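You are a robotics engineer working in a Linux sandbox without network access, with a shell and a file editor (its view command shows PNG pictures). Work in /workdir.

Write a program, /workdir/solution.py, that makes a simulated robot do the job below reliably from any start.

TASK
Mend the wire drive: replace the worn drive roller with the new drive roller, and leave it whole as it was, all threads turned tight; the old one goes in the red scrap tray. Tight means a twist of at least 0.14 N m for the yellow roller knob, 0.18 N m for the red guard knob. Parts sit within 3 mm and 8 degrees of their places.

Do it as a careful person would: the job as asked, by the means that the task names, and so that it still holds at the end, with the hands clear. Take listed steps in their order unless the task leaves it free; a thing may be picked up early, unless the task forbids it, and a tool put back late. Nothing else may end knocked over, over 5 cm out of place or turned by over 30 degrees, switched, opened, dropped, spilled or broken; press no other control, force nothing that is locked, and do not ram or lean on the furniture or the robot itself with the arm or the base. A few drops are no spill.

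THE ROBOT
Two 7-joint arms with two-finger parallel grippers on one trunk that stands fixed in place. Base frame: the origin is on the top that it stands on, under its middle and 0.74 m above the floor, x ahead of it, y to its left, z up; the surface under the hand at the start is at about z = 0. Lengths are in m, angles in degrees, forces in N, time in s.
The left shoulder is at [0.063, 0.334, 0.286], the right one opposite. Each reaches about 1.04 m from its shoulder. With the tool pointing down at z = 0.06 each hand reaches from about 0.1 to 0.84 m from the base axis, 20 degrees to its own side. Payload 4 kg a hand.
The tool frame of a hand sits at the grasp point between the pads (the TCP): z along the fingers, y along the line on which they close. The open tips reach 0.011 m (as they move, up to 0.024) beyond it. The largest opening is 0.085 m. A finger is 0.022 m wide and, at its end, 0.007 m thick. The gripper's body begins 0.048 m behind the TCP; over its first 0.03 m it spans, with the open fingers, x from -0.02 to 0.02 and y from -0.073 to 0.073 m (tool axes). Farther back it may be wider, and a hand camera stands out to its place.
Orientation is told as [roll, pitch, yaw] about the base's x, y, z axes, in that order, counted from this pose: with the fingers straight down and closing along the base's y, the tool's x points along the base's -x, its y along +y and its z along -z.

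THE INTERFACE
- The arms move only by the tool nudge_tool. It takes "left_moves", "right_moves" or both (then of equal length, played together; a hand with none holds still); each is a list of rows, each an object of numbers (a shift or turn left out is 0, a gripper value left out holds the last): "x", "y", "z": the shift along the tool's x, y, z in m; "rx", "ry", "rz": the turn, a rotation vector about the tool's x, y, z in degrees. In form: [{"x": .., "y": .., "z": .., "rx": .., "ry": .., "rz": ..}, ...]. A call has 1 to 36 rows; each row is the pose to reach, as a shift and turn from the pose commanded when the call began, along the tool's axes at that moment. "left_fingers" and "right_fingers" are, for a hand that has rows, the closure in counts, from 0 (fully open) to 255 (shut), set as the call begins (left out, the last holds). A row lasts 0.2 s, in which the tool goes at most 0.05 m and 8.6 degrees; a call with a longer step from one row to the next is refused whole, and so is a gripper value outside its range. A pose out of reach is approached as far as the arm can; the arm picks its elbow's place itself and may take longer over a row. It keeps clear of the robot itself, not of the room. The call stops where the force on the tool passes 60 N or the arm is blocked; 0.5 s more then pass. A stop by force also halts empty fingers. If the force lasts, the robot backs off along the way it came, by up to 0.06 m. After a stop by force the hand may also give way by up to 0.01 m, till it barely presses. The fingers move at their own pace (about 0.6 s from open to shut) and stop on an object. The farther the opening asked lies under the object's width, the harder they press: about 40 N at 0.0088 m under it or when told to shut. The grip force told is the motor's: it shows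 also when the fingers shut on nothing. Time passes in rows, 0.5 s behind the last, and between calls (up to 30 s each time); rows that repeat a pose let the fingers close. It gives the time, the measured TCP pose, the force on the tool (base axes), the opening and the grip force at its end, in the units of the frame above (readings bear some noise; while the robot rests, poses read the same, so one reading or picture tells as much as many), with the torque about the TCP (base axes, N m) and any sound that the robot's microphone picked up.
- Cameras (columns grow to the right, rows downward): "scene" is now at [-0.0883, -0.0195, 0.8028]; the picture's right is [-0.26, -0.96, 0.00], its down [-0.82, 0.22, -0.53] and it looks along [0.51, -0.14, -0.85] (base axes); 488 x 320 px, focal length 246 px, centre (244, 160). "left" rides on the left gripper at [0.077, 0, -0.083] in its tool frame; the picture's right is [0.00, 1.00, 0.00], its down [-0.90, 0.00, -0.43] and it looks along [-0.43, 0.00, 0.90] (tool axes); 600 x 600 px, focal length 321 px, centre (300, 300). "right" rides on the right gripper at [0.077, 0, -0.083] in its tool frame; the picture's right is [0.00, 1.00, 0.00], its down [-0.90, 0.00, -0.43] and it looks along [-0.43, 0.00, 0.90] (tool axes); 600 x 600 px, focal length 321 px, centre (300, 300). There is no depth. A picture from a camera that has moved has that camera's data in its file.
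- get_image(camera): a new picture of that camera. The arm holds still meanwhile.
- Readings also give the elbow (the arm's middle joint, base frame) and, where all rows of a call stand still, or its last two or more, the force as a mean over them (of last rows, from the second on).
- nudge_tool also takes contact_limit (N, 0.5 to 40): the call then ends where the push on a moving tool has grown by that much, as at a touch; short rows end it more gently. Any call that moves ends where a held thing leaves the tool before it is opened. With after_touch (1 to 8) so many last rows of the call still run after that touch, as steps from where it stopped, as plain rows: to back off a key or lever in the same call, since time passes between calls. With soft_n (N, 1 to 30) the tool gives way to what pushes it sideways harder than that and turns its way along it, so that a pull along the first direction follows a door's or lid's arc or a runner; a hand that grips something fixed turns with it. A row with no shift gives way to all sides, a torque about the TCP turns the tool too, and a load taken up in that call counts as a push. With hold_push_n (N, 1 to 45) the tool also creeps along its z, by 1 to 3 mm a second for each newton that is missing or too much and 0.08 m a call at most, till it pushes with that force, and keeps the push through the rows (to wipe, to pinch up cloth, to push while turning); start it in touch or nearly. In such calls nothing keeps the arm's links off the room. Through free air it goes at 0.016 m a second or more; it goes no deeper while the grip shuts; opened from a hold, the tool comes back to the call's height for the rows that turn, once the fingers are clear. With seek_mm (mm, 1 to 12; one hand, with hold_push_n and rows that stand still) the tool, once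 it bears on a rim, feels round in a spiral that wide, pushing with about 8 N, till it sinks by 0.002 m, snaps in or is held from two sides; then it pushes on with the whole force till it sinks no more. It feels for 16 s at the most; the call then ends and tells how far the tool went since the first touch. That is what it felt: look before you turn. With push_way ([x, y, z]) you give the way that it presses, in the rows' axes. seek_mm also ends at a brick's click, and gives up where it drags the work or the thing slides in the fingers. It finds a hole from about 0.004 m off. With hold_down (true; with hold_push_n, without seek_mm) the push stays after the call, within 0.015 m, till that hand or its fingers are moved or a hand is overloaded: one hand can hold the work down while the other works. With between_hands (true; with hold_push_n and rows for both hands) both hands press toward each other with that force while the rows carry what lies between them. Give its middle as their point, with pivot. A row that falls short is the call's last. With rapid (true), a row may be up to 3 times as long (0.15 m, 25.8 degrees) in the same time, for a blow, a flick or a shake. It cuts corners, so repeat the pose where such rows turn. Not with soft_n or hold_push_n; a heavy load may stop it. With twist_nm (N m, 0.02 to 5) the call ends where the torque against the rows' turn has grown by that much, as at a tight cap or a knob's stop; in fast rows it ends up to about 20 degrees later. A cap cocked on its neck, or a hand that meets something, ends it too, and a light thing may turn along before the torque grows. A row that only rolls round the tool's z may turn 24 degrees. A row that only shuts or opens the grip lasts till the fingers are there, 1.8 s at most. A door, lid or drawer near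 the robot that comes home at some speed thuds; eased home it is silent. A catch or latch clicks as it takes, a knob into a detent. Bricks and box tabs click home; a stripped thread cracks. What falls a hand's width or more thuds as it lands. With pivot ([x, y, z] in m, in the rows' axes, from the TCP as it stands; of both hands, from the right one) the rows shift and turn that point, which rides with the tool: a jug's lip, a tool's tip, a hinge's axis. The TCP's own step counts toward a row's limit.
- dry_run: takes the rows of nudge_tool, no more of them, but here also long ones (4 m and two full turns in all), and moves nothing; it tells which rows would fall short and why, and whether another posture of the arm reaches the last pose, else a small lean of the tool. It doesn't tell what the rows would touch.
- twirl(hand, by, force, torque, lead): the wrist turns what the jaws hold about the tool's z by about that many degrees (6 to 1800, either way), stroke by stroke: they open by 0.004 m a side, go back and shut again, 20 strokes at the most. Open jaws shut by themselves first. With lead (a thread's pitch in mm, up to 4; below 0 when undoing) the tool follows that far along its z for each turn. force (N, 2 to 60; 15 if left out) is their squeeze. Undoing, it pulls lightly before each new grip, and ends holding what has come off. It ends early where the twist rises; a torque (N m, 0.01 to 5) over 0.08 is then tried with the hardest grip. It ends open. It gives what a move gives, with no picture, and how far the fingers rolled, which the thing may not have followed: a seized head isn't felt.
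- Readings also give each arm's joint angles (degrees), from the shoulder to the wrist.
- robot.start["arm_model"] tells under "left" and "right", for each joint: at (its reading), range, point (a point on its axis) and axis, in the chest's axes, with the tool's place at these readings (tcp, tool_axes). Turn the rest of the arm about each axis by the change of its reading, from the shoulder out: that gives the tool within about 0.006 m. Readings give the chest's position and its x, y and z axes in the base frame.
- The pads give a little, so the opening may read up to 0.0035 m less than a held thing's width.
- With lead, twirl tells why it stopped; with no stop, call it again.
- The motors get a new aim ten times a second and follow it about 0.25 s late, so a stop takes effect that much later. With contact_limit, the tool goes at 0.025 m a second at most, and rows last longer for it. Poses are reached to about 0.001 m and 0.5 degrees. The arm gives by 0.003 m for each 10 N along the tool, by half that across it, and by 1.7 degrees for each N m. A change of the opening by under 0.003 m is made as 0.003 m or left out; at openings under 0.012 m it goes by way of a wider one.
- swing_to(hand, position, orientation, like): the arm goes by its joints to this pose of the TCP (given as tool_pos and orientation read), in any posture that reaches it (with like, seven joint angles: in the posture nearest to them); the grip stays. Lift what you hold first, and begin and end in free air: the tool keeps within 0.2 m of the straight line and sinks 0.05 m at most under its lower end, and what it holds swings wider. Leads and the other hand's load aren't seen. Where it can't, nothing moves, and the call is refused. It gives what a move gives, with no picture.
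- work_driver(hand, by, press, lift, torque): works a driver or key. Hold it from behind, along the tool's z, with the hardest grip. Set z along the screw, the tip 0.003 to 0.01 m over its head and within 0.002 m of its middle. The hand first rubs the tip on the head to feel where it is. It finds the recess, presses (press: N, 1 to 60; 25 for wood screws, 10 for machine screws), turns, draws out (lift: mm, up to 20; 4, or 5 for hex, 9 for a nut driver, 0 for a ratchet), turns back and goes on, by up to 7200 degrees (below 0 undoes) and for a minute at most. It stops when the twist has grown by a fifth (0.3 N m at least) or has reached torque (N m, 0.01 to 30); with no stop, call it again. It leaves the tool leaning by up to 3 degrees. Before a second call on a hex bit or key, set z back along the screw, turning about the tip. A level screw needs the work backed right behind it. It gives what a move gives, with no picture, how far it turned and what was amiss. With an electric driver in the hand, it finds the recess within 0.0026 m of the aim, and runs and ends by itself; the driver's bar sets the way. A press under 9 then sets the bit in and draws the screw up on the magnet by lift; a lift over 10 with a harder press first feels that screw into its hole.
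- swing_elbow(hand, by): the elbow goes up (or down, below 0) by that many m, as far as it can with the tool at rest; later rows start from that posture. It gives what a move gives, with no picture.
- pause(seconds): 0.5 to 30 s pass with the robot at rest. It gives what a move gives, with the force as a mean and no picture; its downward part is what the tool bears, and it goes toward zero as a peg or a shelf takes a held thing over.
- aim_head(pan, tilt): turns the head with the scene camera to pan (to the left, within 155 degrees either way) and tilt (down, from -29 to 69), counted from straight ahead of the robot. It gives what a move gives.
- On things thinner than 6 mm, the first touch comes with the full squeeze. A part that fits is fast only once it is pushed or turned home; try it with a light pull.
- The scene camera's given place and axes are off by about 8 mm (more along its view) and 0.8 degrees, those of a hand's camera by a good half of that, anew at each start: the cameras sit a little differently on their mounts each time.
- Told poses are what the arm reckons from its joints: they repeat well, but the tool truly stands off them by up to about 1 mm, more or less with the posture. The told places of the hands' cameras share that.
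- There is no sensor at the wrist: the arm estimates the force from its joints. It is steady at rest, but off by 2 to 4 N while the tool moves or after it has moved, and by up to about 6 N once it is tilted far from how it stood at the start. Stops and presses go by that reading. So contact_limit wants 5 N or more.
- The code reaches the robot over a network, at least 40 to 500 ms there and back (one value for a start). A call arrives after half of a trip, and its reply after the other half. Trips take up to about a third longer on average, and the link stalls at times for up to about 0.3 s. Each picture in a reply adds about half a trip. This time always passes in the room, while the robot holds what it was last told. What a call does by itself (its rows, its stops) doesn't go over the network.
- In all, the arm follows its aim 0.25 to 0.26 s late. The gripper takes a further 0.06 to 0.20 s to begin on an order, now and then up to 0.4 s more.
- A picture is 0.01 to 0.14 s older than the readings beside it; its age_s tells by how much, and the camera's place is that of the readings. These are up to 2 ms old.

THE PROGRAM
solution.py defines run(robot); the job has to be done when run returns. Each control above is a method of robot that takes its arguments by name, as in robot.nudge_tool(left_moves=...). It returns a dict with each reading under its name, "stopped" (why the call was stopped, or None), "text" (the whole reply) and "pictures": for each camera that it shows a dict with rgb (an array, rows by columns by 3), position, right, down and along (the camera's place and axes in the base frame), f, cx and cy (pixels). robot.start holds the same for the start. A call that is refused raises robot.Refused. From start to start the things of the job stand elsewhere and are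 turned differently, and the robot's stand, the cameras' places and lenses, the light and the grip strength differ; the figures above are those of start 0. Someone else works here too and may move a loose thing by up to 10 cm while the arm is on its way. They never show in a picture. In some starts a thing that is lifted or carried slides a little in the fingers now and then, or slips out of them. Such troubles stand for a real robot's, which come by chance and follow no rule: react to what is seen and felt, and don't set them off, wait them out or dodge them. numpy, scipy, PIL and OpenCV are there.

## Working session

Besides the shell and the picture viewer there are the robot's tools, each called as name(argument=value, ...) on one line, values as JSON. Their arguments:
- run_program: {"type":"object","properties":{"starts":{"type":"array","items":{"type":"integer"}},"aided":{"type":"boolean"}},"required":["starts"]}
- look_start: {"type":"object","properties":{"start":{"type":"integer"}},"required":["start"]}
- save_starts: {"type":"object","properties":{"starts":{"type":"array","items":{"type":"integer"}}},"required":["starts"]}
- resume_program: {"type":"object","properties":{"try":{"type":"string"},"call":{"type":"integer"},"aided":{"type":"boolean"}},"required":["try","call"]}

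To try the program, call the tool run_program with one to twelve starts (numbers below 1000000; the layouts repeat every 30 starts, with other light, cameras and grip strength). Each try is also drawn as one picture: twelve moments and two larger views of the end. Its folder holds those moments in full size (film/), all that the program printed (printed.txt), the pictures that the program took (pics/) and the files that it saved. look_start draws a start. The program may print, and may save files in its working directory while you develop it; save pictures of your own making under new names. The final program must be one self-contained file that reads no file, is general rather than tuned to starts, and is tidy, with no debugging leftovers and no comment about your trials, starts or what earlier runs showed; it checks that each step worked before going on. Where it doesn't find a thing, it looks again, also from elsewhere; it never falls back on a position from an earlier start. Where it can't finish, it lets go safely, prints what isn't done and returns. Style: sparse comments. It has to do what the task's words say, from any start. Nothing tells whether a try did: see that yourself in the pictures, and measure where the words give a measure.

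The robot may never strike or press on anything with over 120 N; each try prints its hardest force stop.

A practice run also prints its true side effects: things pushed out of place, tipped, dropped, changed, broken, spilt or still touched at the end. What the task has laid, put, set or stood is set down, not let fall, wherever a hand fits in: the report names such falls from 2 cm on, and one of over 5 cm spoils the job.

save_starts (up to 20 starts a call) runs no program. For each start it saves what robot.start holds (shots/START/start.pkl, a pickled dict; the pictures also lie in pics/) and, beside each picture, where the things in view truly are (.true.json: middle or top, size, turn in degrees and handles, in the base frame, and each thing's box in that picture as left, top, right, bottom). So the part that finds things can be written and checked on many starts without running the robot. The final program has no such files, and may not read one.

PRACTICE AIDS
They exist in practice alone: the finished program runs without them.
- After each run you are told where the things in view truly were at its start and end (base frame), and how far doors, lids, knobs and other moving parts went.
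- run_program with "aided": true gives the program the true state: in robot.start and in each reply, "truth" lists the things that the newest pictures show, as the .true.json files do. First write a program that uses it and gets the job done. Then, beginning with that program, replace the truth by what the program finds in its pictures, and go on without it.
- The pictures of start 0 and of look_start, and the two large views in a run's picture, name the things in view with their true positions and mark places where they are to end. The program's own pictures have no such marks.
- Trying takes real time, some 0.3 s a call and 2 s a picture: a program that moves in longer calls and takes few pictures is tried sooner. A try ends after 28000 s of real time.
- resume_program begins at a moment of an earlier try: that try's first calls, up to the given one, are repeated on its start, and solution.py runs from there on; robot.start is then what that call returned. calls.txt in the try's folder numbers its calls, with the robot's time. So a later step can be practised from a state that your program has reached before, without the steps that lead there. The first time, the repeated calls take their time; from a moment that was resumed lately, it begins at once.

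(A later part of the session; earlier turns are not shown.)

```bash
cd /workdir && cat src/20_arm.py && cat src/90_debug.py && cat build.py && cat dev.py
```

```text
class Failure(Exception):
    """A step did not work."""


def tool_pose(point, yaw, lean=0.0):
    return Pose(point, about_z(yaw) @ turn([0, lean * DEG, 0]) @ DOWN)


def heading(tool):
    """The tool's yaw, counted within the range of the right wrist."""
    return wrap(Pose(tool.p, tool.R @ DOWN).yaw + 141) - 141


class Arm:
    def __init__(self, robot, side):
        self.robot, self.side = robot, side
        self.take(robot.start)

    def __getitem__(self, reading):
        return self.reply[f"{self.side}_{reading}"]

    def take(self, reply, aim=None):
        """Notes a reply. Rows count from the commanded pose, from which friction keeps the tool a little off."""
        self.reply, self.stopped = reply, reply.get("stopped")
        self.pose = Pose(self["tool_pos"], Rotation.from_euler("xyz", self["orientation"], degrees=True).as_matrix() @ DOWN)
        self.aim = self.pose
        if aim and not self.stopped and np.linalg.norm(aim.p - self.pose.p) < 2.5 * MM:
            off = Rotation.from_matrix(self.pose.R @ aim.R.T).as_rotvec()
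            self.aim = aim.varied(0.4 * np.r_[self.pose.p - aim.p, off])
        note_reply(self)  #D

    def path(self, goals, step, swing):
        poses, start = [], self.aim
        wound = self["joint angles"][6] - 135
        wound += wrap(heading(start) - wound)
        for goal in goals:
            spin = wrap(heading(goal) - wound)
            if abs(spin) > 15:
                spin = heading(goal) - wound
            wound += spin
            rest = Rotation.from_matrix(about_z(-spin) @ goal.R @ start.R.T).as_rotvec()
            count = int(max(np.linalg.norm(goal.p - start.p) / step, (abs(spin) + np.linalg.norm(rest) / DEG) / swing)) + 1
            poses += [Pose(start.p + s * (goal.p - start.p), about_z(s * spin) @ turn(s * rest) @ start.R)
                      for s in np.arange(1, count + 1) / count]
            start = goal
        return poses

    def rows(self, poses):
        steps = [self.aim.inverse() @ pose for pose in poses]
        return [dict(zip(("x", "y", "z", "rx", "ry", "rz"),
                         np.r_[step.p, Rotation.from_matrix(step.R).as_rotvec(degrees=True)].tolist()))
                for step in steps]

    def play(self, poses, **options):
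        options[f"{self.side}_moves"] = self.rows(poses)
        self.take(self.robot.nudge_tool(**options), poses[-1])

    def move(self, *goals, step=0.03, **options):
        """Goes through the poses; tells whether it got to the last one."""
        poses = self.path(goals, step, 8.0) + [goals[-1]]
        for first in range(0, len(poses), 20):
            stretch = poses[first:first + 20]
            self.play(stretch, **options)
            if self.stopped or np.linalg.norm(self.pose.p - stretch[-1].p) > 4 * MM:
                return False
        return True

    def retire(self):
        """Draws the hand up and back toward the trunk."""
        x, y, _ = self.aim.p
        self.move(Pose([min(x, 0.38), y, 0.4], self.aim.R))

    def reaches(self, *goals):
        try:
            reply = self.robot.dry_run(**{f"{self.side}_moves": self.rows(self.path(goals, 0.1, 25.0))})
        except self.robot.Refused:
            return False
        log("dry", goals[-1].p, heading(goals[-1]), reply["text"][:200])  #D
        return "fall short" not in reply["text"]

    def open(self, width):
        self.play([self.aim], **{f"{self.side}_fingers": int(np.clip(255 * (1 - width / 0.0853), 0, 255))})

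    def shut(self):
        self.open(0.0)

    def twirl(self, **options):
        self.take(self.robot.twirl(hand=self.side, **options))
        return self.stopped or ""

    def swing(self, point):
        """Goes to a point, fingers down, with the elbow up and the wrist unwound."""
        self.take(self.robot.swing_to(hand=self.side, position=list(map(float, point)), orientation=[0, 0, 0],
                                      like=[39, 15, 0, 100, 0, 60, 141]))


_state = {"t": 0, "n": 0, "file": None}


def log(*items):
    def text(x):
        if isinstance(x, np.ndarray):
            return np.array2string(x, precision=4 if np.abs(x).max() < 1 else 2, suppress_small=True)
        if isinstance(x, (float, np.floating)):
            return f"{x:.3f}"
        if isinstance(x, (list, tuple)):
            return "(" + " ".join(map(text, x)) + ")"
        return str(x)
    _state["file"] = _state["file"] or open("log.txt", "w", buffering=1)
    line = f"{_state['t']:7.1f} " + " ".join(map(text, items))
    _state["file"].write(line + "\n")
    if items[0] in ("FAILURE", "slid", "sought"):
        print(line[:150])


def note_reply(arm):
    r = arm.reply
    _state["t"] = r["t"]
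    extra = [l for l in r["text"].split("\n") if not l.startswith(("t:", "left_", "right_", "chest", "head pan", "left joints", "right joints"))]
    log("   ", arm.side[0], arm["tool_pos"].__repr__(), arm["orientation"].__repr__(), "F", arm["ft_force"].__repr__(), "Tz", arm["ft_torque"][2].__repr__(),
        "w", arm["width"].__repr__(), "J", [round(a) for a in arm["joint angles"]], " | ".join(extra)[:400])


def note_truth(job, reply):
    _state["n"] += 1
    log("  pic", _state["n"], [f"{t['name'][:3]}:{[round(1e3*c) for c in t['centre']]},{t['yaw']:.0f},{t['tilt']}".replace(" ", "") for t in reply.get("truth", [])
                 if "centre" in t and any(k in t["name"] for k in ("guard", "roller"))])
import glob, sys
final = 'final' in sys.argv
out = ''
for f in sorted(glob.glob('/workdir/src/*.py')):
    if final and 'debug' in f: continue
    for l in open(f):
        if final and l.rstrip().endswith('#D'): continue
        out += l
for extra in sys.argv[1:]:
    if extra.endswith('.py'): out += '\n\n' + open(extra).read()
open('/workdir/solution.py', 'w').write(out)
compile(out, 'solution.py', 'exec'); print(len(out.split('\n')), 'lines')
import json, glob, numpy as np
from PIL import Image
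def load(f):
    d = json.load(open(f.replace('.png', '.json')))
    d = {k: (np.array(v) if isinstance(v, list) else v) for k, v in d.items()}
    d['rgb'] = np.array(Image.open(f).convert('RGB')); d['file'] = f
    return d
def pics(run, cam='right'):
    return [load(f) for f in sorted(glob.glob(f'{run}/pics/*_{cam}.png'))]
def truth(s):
    T = {}
    for c in ['scene', 'left', 'right']:
        for t in json.load(open(f'shots/{s%30}/pics/000_{c}.true.json'))['things']:
            if 'centre' in t: T[t['name']] = t
    return T

def overlay(view, items, crop=None, zoom=3, centre=None, half=90):
    import cv2
    if centre is None: centre = view.project(items[0][1].p)
    c = np.round(centre).astype(int)
    im = np.clip(view.rgb, 0, 255).astype(np.uint8)
    im = cv2.copyMakeBorder(im, 400, 400, 400, 400, cv2.BORDER_CONSTANT)
    x0, y0 = np.clip(c, -100, 700) - half
    im = cv2.resize(im[y0+400:y0+400+2*half, x0+400:x0+400+2*half], None, fx=zoom, fy=zoom, interpolation=cv2.INTER_CUBIC)
    for shape, pose in items:
        pts, _ = shape.outline(view, pose)
        for u, v in view.project(pose.apply(pts)):
            cv2.circle(im, (int(round((u-x0+.5)*zoom-.5)), int(round((v-y0+.5)*zoom-.5))), 1, (0, 255, 0), -1)
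    return im[::-1, ::-1]
def sheet(ims, out, cols=3):
    h = max(i.shape[0] for i in ims); w = max(i.shape[1] for i in ims)
    M = np.zeros((h*((len(ims)+cols-1)//cols), w*min(cols,len(ims)), 3), np.uint8)
    for k, i in enumerate(ims): M[h*(k//cols):h*(k//cols)+i.shape[0], w*(k%cols):w*(k%cols)+i.shape[1]] = i
    Image.fromarray(M).save(out)
def runcam(run, G):
    import re
    P = pics(run)[1:]
    cam = G['Camera'](P[0])
    d = G['find_drive'](G['View'](P[0], cam))
    V = [G['View'](p, cam) for p in P[:8]]
    f = G['calibrate'](cam, V, d)
    return cam, f, [None] + [G['View'](p, cam) for p in P]
CAM = np.array([[0, 1, 0], [-.9, 0, -.43], [-.43, 0, .9]]).T
def toolof(view, G):
    a = np.arctan2(.43, .9); R = np.array([[0, 1, 0], [-np.cos(a), 0, -np.sin(a)], [-np.sin(a), 0, np.cos(a)]]).T
    return view.told @ G['Pose']([.077, 0, -.083], R).inverse()
```

```bash
cd /workdir && cat src/30_job.py
```

```text
class Part:
    def __init__(self, name, shape, width, middle, depth, period, length=0.0):
        self.name, self.shape, self.width = name, shape, width
        self.middle, self.depth = middle, depth  # where the pads take it, and how far that lies beyond the TCP
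        self.period = period  # the turn after which it fits its seat again; 0 for a knob
        self.spine = np.linspace(-length, length, 5)[:, None] / 2 * [0, 1, 0]
        self.pose = self.seat = self.held = None

    def grip(self, pose, yaw, lean=0.0):
        tool = tool_pose(pose.apply(self.middle * UP), yaw, lean)
        return tool.shifted(-tool.R[:, 2] * (self.depth + 0.011 * abs(np.sin(lean * DEG))))

    def gap(self, points):
        return apart(points[..., None, :], self.pose.apply(self.spine)).min(-1) - self.width / 2


SHOULDER = np.array([0.063, -0.334, 0.286])
LOOKOUTS = [((0.31, -0.13), 0), ((0.26, 0.03), 0), ((0.33, -0.31), 0), ((0.27, -0.12), -90),
            ((0.30, 0.10), -90), ((0.42, -0.05), 0), ((0.27, -0.15), -180), ((0.42, -0.25), 0)]
HIGH, ABOVE_DRIVE = 0.32, 0.185
DRIVE_BOXES = np.array([[[-0.05, -0.132, -0.1], [0.078, 0.092, 0.011]], [[-0.03, -0.135, -0.1], [0.067, 0.09, 0.132]]])
THREAD, STUD = 0.0062, 0.012
TIGHT = {RED: 0.18, YELLOW: 0.14}


def hand_points(opening):
    """Points on the outside of the hand, in the tool's frame."""
    sections = [(0.011, opening / 2 + 0.007, 0.022), (0.011, opening / 2 + 0.013, 0.0),
                (0.015, opening / 2 + 0.025, -0.025), (0.02, 0.073, -0.048), (0.04, 0.073, -0.08), (0.045, 0.05, -0.13)]
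    points = [[a * x, b * y, z] for x, y, z in sections for a in (-1, 1) for b in (-1, 1)]
    return np.array(points + [[x, y, z] for x in (0.06, 0.1) for y in (-0.025, 0.025) for z in (-0.07, -0.11)])


class Job:
    def __init__(self, robot):
        self.robot, self.arm = robot, Arm(robot, "right")
        self.red = Part("the red knob", RED, 0.0265, 0.0085, 0.0185, 0)
        self.yellow = Part("the yellow knob", YELLOW, 0.0265, 0.0085, 0.0185, 0)
        self.guard = Part("the guard", GUARD, 0.054, 0.006, 0.017, 360, length=0.12)
        self.worn = Part("the worn roller", WORN, 0.04, 0.006, 0.019, 90)
        self.new = Part("the new roller", NEW, 0.04, 0.006, 0.019, 90)
        self.parts = [self.red, self.yellow, self.guard, self.worn, self.new]
        self.camera = self.drive = self.tray = None
        self.table = grid((0.25, -0.05), 0.36, 4 * MM, 0.0)
        self.bare = np.zeros(self.table.shape[:2], bool)

    # Moving

    def go(self, *goals, **options):
        arrived = self.arm.move(*goals, **options)
        self.check_hold()
        if not arrived:
            raise Failure(f"the arm didn't get there ({self.arm.stopped})")

    def carried(self):
        return next((part for part in self.parts if part.held), None)

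    def check_hold(self):
        part = self.carried()
        if part and self.arm.stopped:
            self.arm.play([self.arm.aim] * 3)
        if part and self.arm["width"] < part.width - 0.012:
            part.pose, part.held = (self.arm.pose @ part.held).at_height(0), None
            raise Failure(f"{part.name} slipped out of the fingers")

    def route(self, goal, height=ABOVE_DRIVE):
        level = max(height, goal.p[2])
        return [self.arm.aim.at_height(max(level, self.arm.aim.p[2])), goal.at_height(level), goal]

    def travel(self, goal, height=ABOVE_DRIVE):
        rise, *onward = self.route(goal, height)
        if apart(goal.p, rise.p) < 0.012 and abs(wrap(heading(goal) - heading(rise))) < 10:
            return self.go(goal)
        if rise.p[2] > self.arm.aim.p[2] + MM:
            self.go(rise, step=0.02)
        self.go(*onward)

    def press_down(self, goal, force=6):
        """Lowers the tool to a touch; tells how far above the goal that came."""
        self.arm.move(goal, step=3 * MM, contact_limit=force)
        self.check_hold()
        return self.arm.pose.p[2] - goal.p[2]

    def clearance(self, tool, opening, but=None):
        points = tool.apply(hand_points(opening))
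        local = self.drive.inverse().apply(points)
        outside = np.maximum(DRIVE_BOXES[:, None, 0] - local, local - DRIVE_BOXES[:, None, 1]).max(-1)
        leaflet = 0.085 + 0.35 * local[:, 2] - local[:, 0]
        gaps = [outside.min(), max(leaflet.min(), 0.006)]
        low = points[points[:, 2] < 0.03]
        gaps += [part.gap(low).min() for part in self.parts
                 if part.pose and part is not but and not part.held and part.pose.p[2] < 0.02 and len(low)]
        return min(gaps)

    # Looking

    def look(self):
        picture = self.robot.get_image(camera="right")
        note_truth(self, picture)  #D
        picture = picture["pictures"]["right"]
        self.camera = self.camera or Camera(picture)
        return View(picture, self.camera)

    def lookouts(self):
        for (x, y), yaw in LOOKOUTS:
            goal = tool_pose([x, y, HIGH], yaw)
            if self.arm.move(*self.route(goal)):
                yield self.look()

    def map_table(self, view):
        colours, seen = view.plan(self.table)
        colours = cv2.GaussianBlur(colours, (0, 0), 0.7)
        grey = colours.mean(-1)
        relief = cv2.morphologyEx(grey, cv2.MORPH_GRADIENT, np.ones((3, 3), np.uint8))
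        plain = (np.ptp(colours, axis=-1) < 0.15 * grey) & (relief < 0.11 * grey) & (grey > 75)
        self.bare |= seen & plain

    def survey(self):
        left = Arm(self.robot, "left")
        left.retire()
        left.move(Pose([0.38, 0.45, 0.4], left.aim.R))
        self.arm.retire()
        self.arm.swing([*LOOKOUTS[0][0], HIGH + 0.04])
        for view in self.lookouts():
            rough = find_drive(view)
            self.drive = rough and self.study(rough, view)
            if self.drive:
                break
        else:
            raise Failure("the drive wasn't found")
        for part in self.parts:
            part.seat = self.drive @ SEATS[part.shape]
            part.pose = None if part is self.new else part.seat
        log("mount", self.camera.mount * 1e3, "drive", self.drive.p, self.drive.yaw)  #D
        for count, view in enumerate(self.lookouts()):
            self.map_table(view)
            self.tray = self.tray or find_tray(view)
            self.new.pose = self.new.pose or self.spot(self.new, view, self.drive.p, 0.4)
            if count >= 1 and self.tray and self.new.pose:
                return
        raise Failure("the new roller wasn't found" if self.tray else "the scrap tray wasn't found")

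    def study(self, rough, first):
        views = [first]
        for x, y, z, yaw in ((0, 0.055, 0.22, 0), (0, 0.055, 0.16, 0), (0.02, 0, 0.17, 0), (0, 0, 0.16, -90),
                             (0, 0.055, 0.16, -90), (0, 0, 0.2, -135), (0, 0.055, 0.17, -180)):
            if self.arm.move(tool_pose(rough.apply([x, y, z]), rough.yaw + yaw)):
                views.append(self.look())
        drive = calibrate(self.camera, views, rough)
        for view in views if drive else []:
            self.map_table(view)
        return drive

    def spot(self, part, view, near, radius):
        seen = sightings(part.shape, view, near, radius)
        log("spot", part.name, [(round(m, 2), p.p, p.yaw) for m, p in seen])  #D
        for match, pose in seen:
            if match > 0.68:
                if part is self.guard and abs(wrap(pose.yaw - part.pose.yaw)) > 90:
                    return pose @ Pose(0 * UP, about_z(180))
                return pose
        return None

    def search(self, part):
        self.arm.open(0.085)
        for view in self.lookouts():
            pose = self.spot(part, view, part.pose.at_height(0).p, 0.35)
            if pose:
                return pose
        raise Failure(f"{part.name} wasn't found")

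    def rise_of(self, part, most=0.014):
        """How far the part stands above its seat, or None if it isn't seen there."""
        view, slack = self.look(), np.array([0.25 * MM, 0.6 * MM, 3 * MM, 0, 0, (part.period > 0) * 3 * DEG])
        poses = [part.shape.fit([view], part.seat.shifted(z * UP), slack, 2 * MM, self.arm.pose.R)
                 for z in np.arange(0, most, 3 * MM)]
        pose = max(poses, key=lambda pose: part.shape.match(view, pose))
        match = part.shape.match(view, pose)
        log("rise", part.name, (pose.p - part.seat.p) * 1e3, pose.yaw - part.seat.yaw, match)  #D
        return pose.p[2] - part.seat.p[2] if match > 0.6 else None

    def measure_hold(self, part):
        """Finds how the part sits in the fingers."""
        view, tool, shape = self.look(), self.arm.pose, part.shape
        expected = tool @ part.held
        roll = {0: 0, 90: 4, 360: 0.5}[part.period] * DEG
        pose = shape.fit([view], expected, np.array([1 * MM, 1 * MM, 0, 0, 0, roll]), 2 * MM, tool.R)
        match = shape.match(view, pose)
        log("hold", part.name, (tool.inverse() @ pose).p * 1e3, pose.yaw - heading(tool), match)  #D
        if match < 0.7 or abs((pose.p - expected.p) @ tool.R[:, 0]) > 1.2 * MM:
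            slack = np.array([4 * MM, 0.7 * MM, 4 * MM, 1 * DEG, 6 * DEG, 2 * roll])
            guesses = [expected.shifted(tool.R @ [x, 0, z]) for x in np.arange(-8, 9, 4) * MM for z in (0, 6 * MM)]
            if part.period == 90:
                guesses = [shape.squared(view, guess) for guess in guesses]
            poses = [shape.fit([view], guess, slack, 3 * MM, tool.R) for guess in guesses]
            pose = max(poses, key=lambda pose: shape.match(view, pose))
            match = shape.match(view, pose)
            log("slid", part.name, (tool.inverse() @ pose).p * 1e3, pose.yaw - heading(tool), pose.tilt, match)  #D
        if match > 0.5:
            part.held = tool.inverse() @ pose

    # Taking and putting down

    def close_on(self, part):
        self.arm.shut()
        if abs(self.arm["width"] - part.width) > 0.004:
            self.arm.open(part.width + 0.016)
            raise Failure(f"the fingers missed {part.name}")
        part.held = self.arm.pose.inverse() @ part.pose
        self.measure_hold(part)

    def choose_grip(self, part, opening):
        base = part.pose.yaw + (90 if part is self.guard else 0) if part.period else self.drive.yaw
        period = {0: 30, 90: 90, 360: 180}[part.period]
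        options = []
        for yaw in wrap(base + np.arange(0, 360, period) + 141) - 141:
            for lean in (0, -10, 10, -20, 20) if part.period == 90 else (0,):
                tool = part.grip(part.pose, yaw, lean)
                room = self.clearance(tool, opening, part)
                if room > 0.002:
                    options.append((abs(yaw + 70) / 90 + abs(lean) / 4 - 150 * min(room, 0.02), tool))
        for _, tool in sorted(options, key=lambda option: option[0]):
            if self.arm.reaches(*self.route(tool)):
                return tool
        raise Failure(f"the hand can't get at {part.name}")

    def pick_up(self, part):
        """Takes a part from the table, looking for it anew at each stage of the way."""
        opening = part.width + 0.018
        for _ in range(6):
            tool = self.choose_grip(part, opening)
            self.arm.open(opening)
            for height, radius in ((0.14, 0.13), (0.04, 0.05), (0.04, 0.02)):
                self.travel(tool.shifted(height * UP))
                pose = self.spot(part, self.look(), part.pose.p, radius)
                if not pose or apart(pose.p, part.pose.p) > 0.008:
                    part.pose = pose or self.search(part)
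                    break
                spin = wrap(pose.yaw - part.pose.yaw, min(part.period, 180)) if part.period else 0.0
                tool = Pose(pose.p + about_z(spin) @ (tool.p - part.pose.p), about_z(spin) @ tool.R)
                part.pose = pose
            else:
                if self.press_down(tool, 8) < 2 * MM:
                    return self.close_on(part)
        raise Failure(f"{part.name} couldn't be picked up")

    def take_from_seat(self, part, yaw):
        self.arm.open(part.width + 0.012)
        tool = part.grip(part.seat, self.drive.yaw + yaw)
        self.travel(tool.shifted(0.035 * UP))
        if self.rise_of(part) is None:
            raise Failure(f"{part.name} isn't on its seat")
        if self.press_down(tool, 8) > 2 * MM:
            raise Failure(f"something is in the way at {part.name}")
        self.close_on(part)
        self.go(self.arm.aim.shifted(0.032 * UP), step=0.005)

    def let_go(self, part):
        part.pose, part.held = self.arm.pose @ part.held, None
        self.arm.open(part.width + 0.01)

    def free_spots(self, part):
        room = distance_transform_edt(np.pad(self.bare, 1))[1:-1, 1:-1] * 4 * MM
        local = self.drive.inverse().apply(self.table)
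        for other in self.parts:
            if other.pose and other is not part and other.pose.p[2] < 0.02:
                room = np.minimum(room, other.gap(self.table) - 0.012)
        room[(local[..., 0] > 0.03) | (apart(self.table, 0 * UP) < 0.13)] = 0
        ends = np.round(self.drive.R @ part.spine.T / (4 * MM)).astype(int).T[:, :2]
        room = np.min([np.roll(room, end, (0, 1)) for end in ends], 0)
        cost = apart(self.table, part.seat.p) - 5 * np.minimum(room - part.width / 2, 0.04)
        cost += 3 * np.maximum(0.33 - apart(self.table, SHOULDER), 0) + 3 * np.maximum(0.22 - apart(self.table, 0 * UP), 0)
        for at in peaks(np.where(room > part.width / 2 + 0.018, -cost, -9), -9, 8):
            yield self.table[at]

    def set_down(self, part, places):
        """Sets the part down at the first of the tool's poses that will do."""
        for tool in places:
            if self.clearance(tool, part.width + 0.018, part) > 0.005 and self.arm.reaches(*self.route(tool)):
                before = part.held
                self.travel(tool.shifted(0.025 * UP))
                self.measure_hold(part)
                tool = tool @ before @ part.held.inverse()
                if self.press_down(tool.shifted(-6 * MM * UP)) < 0.012:
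                    self.let_go(part)
                    return self.go(self.arm.aim.shifted(0.045 * UP), step=0.015)
        raise Failure(f"there is no place for {part.name}")

    def park(self, part):
        yaws = [self.drive.yaw - 90] if part is self.guard else self.drive.yaw + np.array([-90, 0, -45, -180])
        self.set_down(part, (part.grip(Pose(spot), yaw) for spot in self.free_spots(part) for yaw in yaws))
        part.pose = part.pose.at_height(0)
        part.pose = self.spot(part, self.look(), part.pose.p, 0.03) or part.pose

    def scrap(self, part):
        for _ in range(3):
            self.travel(tool_pose(self.tray.p + [0.06, 0, 0.22], 0))
            tray = find_tray(self.look())
            log("tray", tray and tray.p, tray and tray.yaw)  #D
            if not tray:
                self.tray = next(filter(None, map(find_tray, self.lookouts())), None)
                if not self.tray:
                    raise Failure("the scrap tray wasn't found")
                continue
            settled, self.tray = apart(tray.p, self.tray.p) < 0.03, tray
            if settled:
                break
        yaw = wrap(self.tray.yaw + 30, 90) - 30
        spot = self.tray.p + about_z(yaw) @ [0.012, 0, 0.004]
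        self.set_down(part, (part.grip(Pose(spot), yaw, lean) for lean in (0, 7, 14, 21)))
        view = self.look()
        pose = part.shape.fit([view], part.shape.squared(view, Pose(part.pose.p).at_height(0.004)), LYING, 5 * MM)
        log("scrapped", pose.p, part.shape.match(view, pose))  #D
        if part.shape.match(view, pose) < 0.4:
            raise Failure(f"{part.name} isn't seen in the tray")
        part.pose = pose

    # Fitting

    def tool_for(self, part, rise):
        """The tool's pose that holds the part this far above its seat."""
        goal = part.seat.shifted(rise * UP)
        spin = wrap(self.drive.yaw - heading(goal @ part.held.inverse()))
        if part.period:
            spin = round(spin / part.period) * part.period
        return goal @ Pose(0 * UP, about_z(spin)) @ part.held.inverse()

    def slip_on(self, part, clear, rest):
        """Lowers the part from the height clear of its posts to where it rests on them."""
        self.travel(self.tool_for(part, clear + 0.015))
        for attempt in range(3):
            self.measure_hold(part)
            self.go(self.tool_for(part, clear + 0.003), step=0.006)
            self.measure_hold(part)
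            goal = self.tool_for(part, rest - 0.004)
            short = self.press_down(goal, 7) - 0.004
            log("slip_on", part.name, short * 1e3, (self.arm.pose.p - goal.p) * 1e3)  #D
            if short > 0.003:
                self.arm.play([self.arm.aim] * 5, hold_push_n=10, seek_mm=3 + attempt)
                self.check_hold()
                goal = self.arm.pose.at_height(goal.p[2])
                short = self.press_down(goal, 7) - 0.004
                log("sought", part.name, short * 1e3)  #D
            if short < 0.003:
                return
            self.go(self.arm.aim.shifted((clear - rest - short + 0.008) * UP), step=0.005)
        raise Failure(f"{part.name} didn't go onto its seat")

    def mount(self, part, clear):
        self.slip_on(part, clear, 0.0)
        self.let_go(part)
        self.go(self.arm.aim.shifted(0.035 * UP), step=0.01)
        rise = self.rise_of(part)
        if rise is None or rise > 0.0015:
            raise Failure(f"{part.name} doesn't sit on its seat")
        part.pose = part.seat

    def straddle(self, knob, yaw):
        """Sets the open fingers round a knob on its thread; tells how far it stands above its seat."""
        rise = self.rise_of(knob)
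        if rise is None:
            raise Failure(f"{knob.name} isn't on its thread")
        knob.pose = knob.seat.shifted(max(rise, 0) * UP)
        tool = knob.grip(knob.pose, self.drive.yaw + yaw).shifted(0.5 * MM * UP)
        self.go(tool, step=0.008)
        return rise

    def unscrew(self, knob):
        self.arm.open(0.04)
        self.travel(knob.grip(knob.seat, self.drive.yaw - 180).shifted(0.03 * UP))
        last, force = -1.0, 35
        for _ in range(9):
            rise = self.straddle(knob, -180)
            force = 60 if rise < last + 0.5 * MM else force
            last = rise
            if "come off" in self.arm.twirl(by=-720, force=force, lead=-1.0):
                knob.pose = knob.seat.at_height(self.arm.pose.p[2] - knob.depth - knob.middle - 0.5 * MM)
                self.close_on(knob)
                return self.go(self.arm.aim.shifted(0.015 * UP), step=0.005)
        raise Failure(f"{knob.name} didn't come off")

    def screw_on(self, knob):
        self.slip_on(knob, STUD, THREAD)
        self.let_go(knob)
        self.straddle(knob, 0)
        for _ in range(9):
            stop = self.arm.twirl(by=720, force=35, lead=1.0, torque=0.2)
            if self.straddle(knob, 0) < 1.2 * MM and stop and self.tighten(knob):
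                knob.pose = knob.seat
                return
        raise Failure(f"{knob.name} didn't get tight")

    def tighten(self, knob):
        """Turns on in small steps to about twice the twist asked; tells whether it is surely tight."""
        def twist_after(degrees):
            self.arm.play([self.arm.aim @ Pose(0 * UP, about_z(degrees))] * 3)
            return self.arm["ft_torque"][2]

        free = max([twist_after(2.0) for _ in range(4)][1:])
        self.arm.shut()
        most = 0.0
        for _ in range(30):
            most = max(most, twist_after(1.5) - free)
            if most > TIGHT[knob.shape] + 0.17:
                break
        self.arm.open(0.04)
        log("tight", knob.name, free, most)  #D
        return most > TIGHT[knob.shape] + 0.08

    # The job

    def persist(self, part, take, put):
        for attempt in range(4):
            try:
                if not part.held:
                    take()
                return put()
            except Failure as failure:
                log("FAILURE", failure)  #D
                if attempt == 3:
                    raise
                if not part.held and part.pose.p[2] < 0.02:
                    take = lambda: self.pick_up(part)

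    def steps(self):
        red, yellow, guard, worn, new = self.parts
        return [
            ("take off the red knob", red, lambda: self.unscrew(red), lambda: self.park(red)),
            ("take off the guard", guard, lambda: self.take_from_seat(guard, -90), lambda: self.park(guard)),
            ("take off the yellow knob", yellow, lambda: self.unscrew(yellow), lambda: self.park(yellow)),
            ("scrap the worn roller", worn, lambda: self.take_from_seat(worn, 0), lambda: self.scrap(worn)),
            ("fit the new roller", new, lambda: self.pick_up(new), lambda: self.mount(new, 0.024)),
            ("screw on the yellow knob", yellow, lambda: self.pick_up(yellow), lambda: self.screw_on(yellow)),
            ("fit the guard", guard, lambda: self.pick_up(guard), lambda: self.mount(guard, 0.018)),
            ("screw on the red knob", red, lambda: self.pick_up(red), lambda: self.screw_on(red)),
        ]

    def withdraw(self):
        self.arm.move(self.arm.aim.at_height(max(self.arm.aim.p[2], 0.28)), step=0.02)


def run(robot):
    job = Job(robot)
    steps = job.steps()
    try:
        job.survey()
        while steps:
            log("=====", steps[0][0])  #D
            job.persist(*steps[0][1:])
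            steps.pop(0)
        print("Done: the new roller is fitted, both knobs are tight and the worn roller is in the tray.")
    except (Failure, robot.Refused) as failure:
        print(f"Stopped: {failure}. Not done: " + "; ".join(step[0] for step in steps) + ".")
    job.withdraw()
```

```bash
cd /workdir && head -40 layouts.txt && ls runs && ls runs/014* | head -30
```

```text
0 L [0.5419, -0.0403, 0.3278] R [0.342, -0.3068, 0.3772] [-15.2, 58.0] 246 321 321 [-0.0883 -0.0195  0.8028]
     clear roller guard [0.325, -0.115, 0.108] [0.136, 0.054, 0.012] -90.0
     drive leaflet [0.517, -0.076, 0.133] [0.42, 0.193, 0.265] -96.0
     mains rocker [0.395, 0.205, 0.017] [0.024, 0.032, 0.034] -110.0
     new drive roller [0.244, -0.007, 0.006] [0.04, 0.04, 0.012] 36.0
     red guard knob [0.325, -0.06, 0.122] [0.027, 0.027, 0.017] -90.0
     red scrap tray [0.3, -0.34, 0.015] [0.1, 0.12, 0.03] -90.0
     worn drive roller [0.325, -0.115, 0.082] [0.04, 0.04, 0.012] -90.0
     yellow roller knob [0.325, -0.115, 0.097] [0.027, 0.027, 0.017] -90.0
1 L [0.542, -0.0366, 0.3313] R [0.4094, -0.4994, 0.357] [-12.1, 58.4] 222 321 321 [-0.0877 -0.0155  0.8024]
     blue pointer knob [0.367, 0.155, 0.011] [0.028, 0.028, 0.021] -130.0
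     clear roller guard [0.375, -0.165, 0.108] [0.136, 0.054, 0.012] -90.0
     drive leaflet [0.582, -0.155, 0.133] [0.42, 0.193, 0.265] -88.0
     green lamp lens [0.375, 0.23, 0.019] [0.016, 0.016, 0.03] -90.0
     mains rocker [0.445, 0.155, 0.017] [0.024, 0.032, 0.034] -110.0
     new drive roller [0.358, 0.024, 0.006] [0.04, 0.04, 0.012] -10.0
     red cable socket [0.29, 0.155, 0.017] [0.036, 0.036, 0.033] -90.0
     red guard knob [0.375, -0.11, 0.122] [0.027, 0.027, 0.017] -90.0
     red scrap tray [0.35, -0.39, 0.015] [0.1, 0.12, 0.03] -90.0
     worn drive roller [0.375, -0.165, 0.082] [0.04, 0.04, 0.012] -90.0
     yellow lamp lens [0.42, 0.23, 0.019] [0.016, 0.016, 0.03] -90.0
     yellow roller knob [0.375, -0.165, 0.097] [0.027, 0.027, 0.017] -90.0
2 L [0.459, -0.0303, 0.37] R [0.4201, -0.5907, 0.3473] [-45.3, 67.7] 245 321 321 [-0.1169 -0.0435  0.7913]
     blue pointer knob [0.367, 0.155, 0.011] [0.028, 0.028, 0.021] -130.0
     clear roller guard [0.375, -0.165, 0.108] [0.136, 0.054, 0.012] -90.0
     drive leaflet [0.599, -0.161, 0.133] [0.42, 0.193, 0.265] -88.0
     green lamp lens [0.375, 0.23, 0.019] [0.016, 0.016, 0.03] -90.0
     mains rocker [0.445, 0.155, 0.017] [0.024, 0.032, 0.034] -110.0
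     new drive roller [0.259, -0.123, 0.006] [0.04, 0.04, 0.012] -98.0
     red cable socket [0.29, 0.155, 0.017] [0.036, 0.036, 0.033] -90.0
     red guard knob [0.375, -0.11, 0.122] [0.027, 0.027, 0.017] -90.0
     red scrap tray [0.35, -0.39, 0.015] [0.1, 0.12, 0.03] -90.0
     worn drive roller [0.375, -0.165, 0.082] [0.04, 0.04, 0.012] -90.0
     yellow lamp lens [0.42, 0.23, 0.019] [0.016, 0.016, 0.03] -90.0
     yellow roller knob [0.375, -0.165, 0.097] [0.027, 0.027, 0.017] -90.0
3 L [0.4559, -0.0614, 0.3657] R [0.4042, -0.5839, 0.3543] [-51.3, 53.5] 196 321 321 [-0.11   -0.0623  0.8089]
     blue pointer knob [0.317, 0.155, 0.011] [0.028, 0.028, 0.021] -130.0
     clear roller guard [0.325, -0.165, 0.108] [0.136, 0.054, 0.012] -90.0
     drive leaflet [0.533, -0.179, 0.133] [0.42, 0.193, 0.265] -101.0
     mains rocker [0.395, 0.155, 0.017] [0.024, 0.032, 0.034] -110.0
002_start1
004_start0
005_start0
006_start0
007_start0
008_start0
009_start0
010_start0
011_start10
011_start14
011_start17
011_start22
011_start3
011_start6
012_start0
012_start5
013_start0
013_start5
014_start0
014_start5
runs/014_start0:
calls.txt
film
film.png
log.txt
pics
printed.txt
solution.py

runs/014_start5:
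calls.txt
film
film.png
log.txt
pics
printed.txt
solution.py
```

View /workdir/start0/pics/000_scene.png

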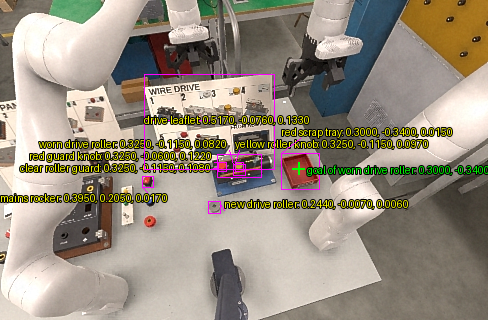

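```bash
cd /workdir && grep -v " dry " runs/014_start0/log.txt | cut -c1-260 | tail -60
```

```text
   34.0     r [0.3171, -0.1025, 0.3201] [-0.1, 0.1, -70.2] F [-0.2, -3.2, 1.5] Tz -0.03 w 0.0853 J (65 5 26 99 -2 76 72) 
   36.8     r [0.3108, -0.1303, 0.3197] [0.3, 0.0, -0.2] F [0.0, -2.5, 0.5] Tz -0.06 w 0.0853 J (59 2 21 103 -1 76 143) 
   36.8   pic 9 (new:[244,-7,6],36,0 cle:[325,-115,108],-90,0 yel:[325,-115,97],-90,0 red:[325,-60,122],-90,0 wor:[325,-115,82],-90,0)
   36.8 spot the new roller ((0.870 [ 0.2433 -0.0076 -0.    ] 36.602) (0.500 [0.6163 0.2212 0.    ] 35.746) (0.430 [ 0.5833  0.2015 -0.    ] 34.921) (0.410 [ 0.411  -0.1838  0.    ] 38.741))
   39.6     r [0.2595, 0.0299, 0.3201] [0.0, 0.0, 0.2] F [0.3, -1.8, 0.4] Tz -0.12 w 0.0853 J (74 14 18 88 -4 78 124) 
   39.6   pic 10 (new:[244,-7,6],36,0 cle:[325,-115,108],-90,0 yel:[325,-115,97],-90,0 red:[325,-60,122],-90,0 wor:[325,-115,82],-90,0)
   39.6 ===== take off the red knob
   41.0     r [0.2596, 0.0298, 0.3202] [0.1, 0.0, 0.2] F [0.3, -1.8, 0.4] Tz -0.12 w 0.0397 J (74 14 18 88 -4 78 124) 
   45.5     r [0.316, -0.0501, 0.2023] [0.1, -0.1, -156.8] F [-1.7, -1.8, 0.5] Tz 0.03 w 0.0397 J (86 21 51 109 -19 59 -3) 
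   47.1     r [0.3247, -0.0614, 0.1705] [0.1, -0.2, -179.6] F [0.6, -1.6, 0.8] Tz -0.02 w 0.0397 J (84 25 54 112 -25 55 -18) 
   47.1   pic 11 (new:[244,-7,6],36,0 cle:[325,-115,108],-90,0 yel:[325,-115,97],-90,0 red:[325,-60,122],-90,0 wor:[325,-115,82],-90,0)
   47.1 rise the red knob [0.1161 0.0391 0.23  ] -0.000 0.972
   48.9     r [0.3244, -0.061, 0.1418] [0.1, -0.2, 179.9] F [-0.9, -1.2, 2.3] Tz 0.09 w 0.0397 J (83 28 52 115 -29 51 -15) 
  116.9     r [0.3252, -0.0594, 0.1447] [-0.8, -0.5, -1.5] F [1.9, -3.5, 0.0] Tz -0.11 w 0.0407 J (10 32 -52 112 33 52 100) fingers rolled: -720.0 | strokes: 6
  116.9   pic 12 (new:[244,-7,6],36,0 cle:[325,-115,108],-90,0 yel:[325,-115,97],-90,0 red:[325,-60,124],-91,0 wor:[325,-115,82],-90,0)
  116.9 rise the red knob [-0.11  0.12  1.31] 0.000 0.929
  121.7     r [0.3248, -0.0607, 0.1428] [-0.2, -0.1, -156.6] F [-0.6, -1.5, -0.5] Tz 0.0 w 0.0407 J (37 22 -11 113 6 45 -28) 
  123.1     r [0.3252, -0.061, 0.143] [-0.3, -0.1, -179.9] F [0.9, -1.7, 1.5] Tz -0.08 w 0.0407 J (41 22 -5 114 2 44 -47) 
  183.0     r [0.3253, -0.0595, 0.145] [-0.6, -0.1, 0.0] F [-0.3, -0.3, 0.7] Tz -0.13 w 0.0407 J (8 33 -55 112 34 54 100) fingers rolled: -720.0 | strokes: 5
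  183.0   pic 13 (new:[244,-7,6],36,0 cle:[325,-115,108],-90,0 yel:[325,-115,97],-90,0 red:[325,-60,126],-92,0 wor:[325,-115,82],-90,0)
  183.0 rise the red knob [-0.08  0.07  3.23] 0.000 0.909
  187.7     r [0.3244, -0.0606, 0.1449] [0.0, 0.0, -156.5] F [0.1, -1.6, -1.2] Tz -0.05 w 0.0407 J (36 22 -13 113 7 45 -29) 
  189.1     r [0.3251, -0.0606, 0.1451] [-0.2, 0.0, -179.9] F [-0.8, 0.4, 3.0] Tz 0.0 w 0.0407 J (40 22 -7 113 4 45 -49) 
  249.4     r [0.3255, -0.0597, 0.1471] [-0.3, -0.3, -0.2] F [-0.4, -2.4, 2.0] Tz -0.03 w 0.0407 J (6 34 -58 112 36 55 98) fingers rolled: -720.0 | strokes: 5
  249.4   pic 14 (new:[244,-7,6],36,0 cle:[325,-115,108],-90,0 yel:[325,-115,97],-90,0 red:[325,-60,128],-93,0 wor:[325,-115,82],-90,0)
  249.4 rise the red knob [-0.03  0.11  5.18] 0.000 0.917
  254.1     r [0.3251, -0.0603, 0.1474] [0.0, -0.2, -156.3] F [-0.9, -3.5, 1.6] Tz -0.06 w 0.0407 J (33 23 -16 112 8 46 -30) 
  255.5     r [0.3245, -0.0608, 0.1465] [-0.1, -0.1, -179.9] F [0.0, -1.6, 0.4] Tz 0.02 w 0.0407 J (38 22 -10 113 5 45 -50) 
  267.0     r [0.325, -0.0587, 0.152] [0.2, -0.3, 90.3] F [0.8, -1.0, -0.1] Tz -0.15 w 0.0269 J (-3 53 -85 111 56 73 169) fingers rolled: -270.0 | strokes: 2 | stopped: it has come off its thread and is still held
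  267.8     r [0.325, -0.0588, 0.152] [0.2, -0.3, 90.3] F [0.8, -1.0, -0.1] Tz -0.15 w 0.0269 J (-3 53 -85 111 56 73 169) 
  267.8   pic 15 (new:[244,-7,6],36,0 cle:[325,-115,108],-90,0 yel:[325,-115,97],-90,0 red:[325,-60,134],177,0 wor:[325,-115,82],-90,0)
  267.8 hold the red knob [ 1.67  1.07 27.49] 269.761 0.901
  269.3     r [0.3249, -0.0584, 0.1676] [0.2, -0.3, 90.3] F [-1.6, 0.0, -0.8] Tz -0.16 w 0.0269 J (-3 52 -86 110 54 75 170) 
  270.5     r [0.3246, -0.0585, 0.1854] [0.2, -0.2, 90.3] F [-1.4, -1.2, 0.2] Tz -0.06 w 0.0269 J (-4 53 -91 108 54 80 169) 
  274.7     r [0.218, -0.0863, 0.0523] [-0.1, -0.1, 0.1] F [-1.7, -2.2, -0.5] Tz 0.0 w 0.0269 J (22 38 -49 133 57 33 64) 
  274.7   pic 16 (new:[244,-7,6],36,0 cle:[325,-115,108],-90,0 yel:[325,-115,97],-90,0 red:[217,-87,34],87,0 wor:[325,-115,82],-90,0)
  274.7 hold the red knob [ 1.64 -0.83 27.49] -90.239 0.872
  277.5     r [0.2185, -0.0843, 0.0267] [-0.1, 0.0, 0.1] F [-1.1, -3.1, 2.0] Tz -0.13 w 0.0269 J (26 41 -42 134 64 29 58) stopped in row 11 (right hand): the force on the tool changed by as much as was asked; the commanded pose now lies on the row's line, as f
  278.7     r [0.2186, -0.0843, 0.0267] [-0.1, 0.0, 0.1] F [-1.0, -3.2, 1.7] Tz -0.14 w 0.0269 J (26 41 -42 134 64 29 58) 
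  279.7     r [0.2186, -0.0843, 0.0267] [-0.1, 0.0, 0.1] F [-0.9, -3.1, 1.6] Tz -0.14 w 0.0367 J (26 41 -42 134 64 29 58) 
  281.3     r [0.2183, -0.0846, 0.0718] [0.0, -0.1, 0.1] F [-0.8, -1.5, 1.7] Tz -0.12 w 0.0367 J (18 36 -53 132 52 37 69) 
  281.3   pic 17 (new:[244,-7,6],36,0 cle:[325,-115,108],-90,0 yel:[325,-115,97],-90,0 red:[217,-85,9],87,0 wor:[325,-115,82],-90,0)
  281.3 spot the red knob ((0.960 [ 0.2168 -0.0853 -0.    ] 0.020))
  281.3 ===== take off the guard
  282.7     r [0.2182, -0.0847, 0.0716] [-0.1, -0.1, 0.1] F [-0.8, -1.5, 1.8] Tz -0.12 w 0.0659 J (19 36 -53 132 52 37 69) 
  284.6     r [0.2177, -0.0849, 0.1849] [0.0, -0.1, 0.1] F [0.4, -2.4, 0.8] Tz -0.07 w 0.0659 J (-1 24 -76 122 29 55 89) 
  288.0     r [0.325, -0.1156, 0.1599] [-0.3, 0.2, -90.1] F [0.0, -1.7, 1.1] Tz 0.07 w 0.0659 J (4 22 -44 117 20 48 30) 
  288.0   pic 18 (new:[244,-7,6],36,0 cle:[325,-115,108],-90,0 yel:[325,-115,97],-90,0 red:[217,-85,9],87,0 wor:[325,-115,82],-90,0)
  288.0 rise the guard [0.0249 0.1925 0.0345] -0.051 0.783
  291.4     r [0.3248, -0.1159, 0.125] [0.1, 0.0, -90.1] F [0.5, -1.5, 1.9] Tz 0.09 w 0.0659 J (8 26 -40 120 25 42 25) 
  293.1     r [0.3247, -0.1161, 0.125] [0.1, 0.0, -90.1] F [0.5, -1.6, 1.9] Tz 0.08 w 0.054 J (8 26 -40 120 25 42 25) 
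  293.1   pic 19 (new:[244,-7,6],36,0 cle:[325,-115,108],-90,0 yel:[325,-115,97],-90,0 red:[217,-85,9],87,0 wor:[325,-115,82],-90,0)
  293.1 hold the guard [ 0.24 -0.45 23.  ] 90.080 0.896
  294.8     r [0.3245, -0.1164, 0.1485] [0.2, 0.1, -90.0] F [-2.0, -1.5, 0.0] Tz -0.01 w 0.0 J (6 23 -43 119 22 46 28) stopped in row 6 (right hand): the held thing left the tool; the commanded pose is now the measured one
  296.0     r [0.3247, -0.1164, 0.1487] [0.2, 0.1, -90.0] F [-1.2, -0.8, 0.2] Tz 0.01 w 0.0 J (6 23 -43 119 22 46 28) 
  296.0 FAILURE the guard slipped out of the fingers
  296.0 FAILURE the hand can't get at the guard
  296.0 FAILURE the hand can't get at the guard
  296.0 FAILURE the hand can't get at the guard
  298.1     r [0.3247, -0.1159, 0.2803] [0.2, 0.1, -90.0] F [0.2, -0.9, 1.5] Tz 0.05 w 0.0 J (-3 11 -49 104 9 69 41) 
```

```bash
cd /workdir && grep "new drive" layouts.txt | cut -c6-70 | paste - - | head -20; cat t9.py; cat mont.py
```

```text
new drive roller [0.244, -0.007, 0.006] [0.04, 0.04, 0.012] 36.0	new drive roller [0.358, 0.024, 0.006] [0.04, 0.04, 0.012] -10.0
new drive roller [0.259, -0.123, 0.006] [0.04, 0.04, 0.012] -98.0	new drive roller [0.237, -0.081, 0.006] [0.04, 0.04, 0.012] 19.0
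new drive roller [0.228, -0.032, 0.006] [0.04, 0.04, 0.012] 135.0	new drive roller [0.198, -0.027, 0.006] [0.04, 0.04, 0.012] 173.0
new drive roller [0.111, 0.005, 0.006] [0.04, 0.04, 0.012] -56.0	new drive roller [0.292, -0.094, 0.006] [0.04, 0.04, 0.012] -164.
new drive roller [0.39, -0.049, 0.006] [0.04, 0.04, 0.012] -178.0	new drive roller [0.127, 0.103, 0.006] [0.04, 0.04, 0.012] -112.0
new drive roller [0.192, -0.15, 0.006] [0.04, 0.04, 0.012] 137.0	new drive roller [0.219, 0.025, 0.006] [0.04, 0.04, 0.012] -111.0
new drive roller [0.389, -0.001, 0.006] [0.04, 0.04, 0.012] 106.0	new drive roller [0.35, 0.052, 0.006] [0.04, 0.04, 0.012] 179.0
new drive roller [0.304, 0.021, 0.006] [0.04, 0.04, 0.012] 127.0	new drive roller [0.194, 0.028, 0.006] [0.04, 0.04, 0.012] 100.0
new drive roller [0.188, -0.032, 0.006] [0.04, 0.04, 0.012] -53.0	new drive roller [0.135, -0.036, 0.006] [0.04, 0.04, 0.012] 127.0
new drive roller [0.335, 0.121, 0.006] [0.04, 0.04, 0.012] 148.0	new drive roller [0.259, -0.029, 0.006] [0.04, 0.04, 0.012] 173.0
new drive roller [0.172, -0.037, 0.006] [0.04, 0.04, 0.012] 33.0	new drive roller [0.239, 0.102, 0.006] [0.04, 0.04, 0.012] -137.0
new drive roller [0.252, -0.006, 0.006] [0.04, 0.04, 0.012] 68.0	new drive roller [0.183, 0.076, 0.006] [0.04, 0.04, 0.012] -22.0
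new drive roller [0.296, -0.021, 0.006] [0.04, 0.04, 0.012] 27.0	new drive roller [0.244, -0.059, 0.006] [0.04, 0.04, 0.012] -4.0
new drive roller [0.366, 0.013, 0.006] [0.04, 0.04, 0.012] 59.0	new drive roller [0.238, -0.062, 0.006] [0.04, 0.04, 0.012] -60.0
new drive roller [0.317, 0.056, 0.006] [0.04, 0.04, 0.012] 15.0	new drive roller [0.254, -0.092, 0.006] [0.04, 0.04, 0.012] 121.0
import sys,time; sys.path.insert(0,'.')
exec(open('solution.py').read())
from dev import *
np.set_printoptions(precision=2,suppress=True,linewidth=170)
ims=[];maps=[]
for run in ('runs/014_start0','runs/014_start5'):
    cam,f,V=runcam(run,globals())
    class R: start={}
    J=Job.__new__(Job); J.table=grid((0.25,-0.05),.36,4*MM,0.); J.bare=np.zeros(J.table.shape[:2],bool)
    for v in V[1:11]: J.map_table(v)
    maps.append(cv2.resize(np.dstack([J.bare*255]*3).astype(np.uint8)[::-1,::-1],None,fx=3,fy=3,interpolation=0))
    maps.append(cv2.resize(np.clip(V[10].plan(J.table)[0],0,255).astype(np.uint8)[::-1,::-1],None,fx=3,fy=3))
    for i in (14,15,16):
        v=V[i]; tool=toolof(v,globals()); print(tool.p*1e3)
        p=RED.fit([v],Pose(tool.p-UP*.0272) if i>14 else Pose(f.apply([0,.055,.12])),np.array([2*MM,2*MM,0,0,0,0]))
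        q=RED.fit([v],p,np.array([4*MM,4*MM,4*MM,0,0,0]))
        print((tool.inverse()@p).p*1e3,(tool.inverse()@q).p*1e3)
        ims.append(overlay(v,[(RED,p)],zoom=4,half=60))
sheet(ims,'view/a.png'); sheet(maps,'view/b.png',2)
import sys
from PIL import Image, ImageDraw
def mont(files, out, cols=3, rot=True, size=None, crop=None):
    ims=[]
    for f in files:
        im=Image.open(f).convert('RGB')
        if crop: im=im.crop(crop)
        if rot and 'scene' not in f: im=im.rotate(180)
        if size: im=im.resize((size,int(size*im.height/im.width)),Image.LANCZOS)
        ImageDraw.Draw(im).text((3,3),f.split('/')[-1],fill=(0,255,255))
        ims.append(im)
    w=max(i.width for i in ims);h=max(i.height for i in ims)
    rows=(len(ims)+cols-1)//cols
    M=Image.new('RGB',(w*min(cols,len(ims)),h*rows))
    for i,im in enumerate(ims): M.paste(im,(w*(i%cols),h*(i//cols)))
    M.save(out)
if __name__=='__main__':
    mont(sys.argv[2:],sys.argv[1])
```

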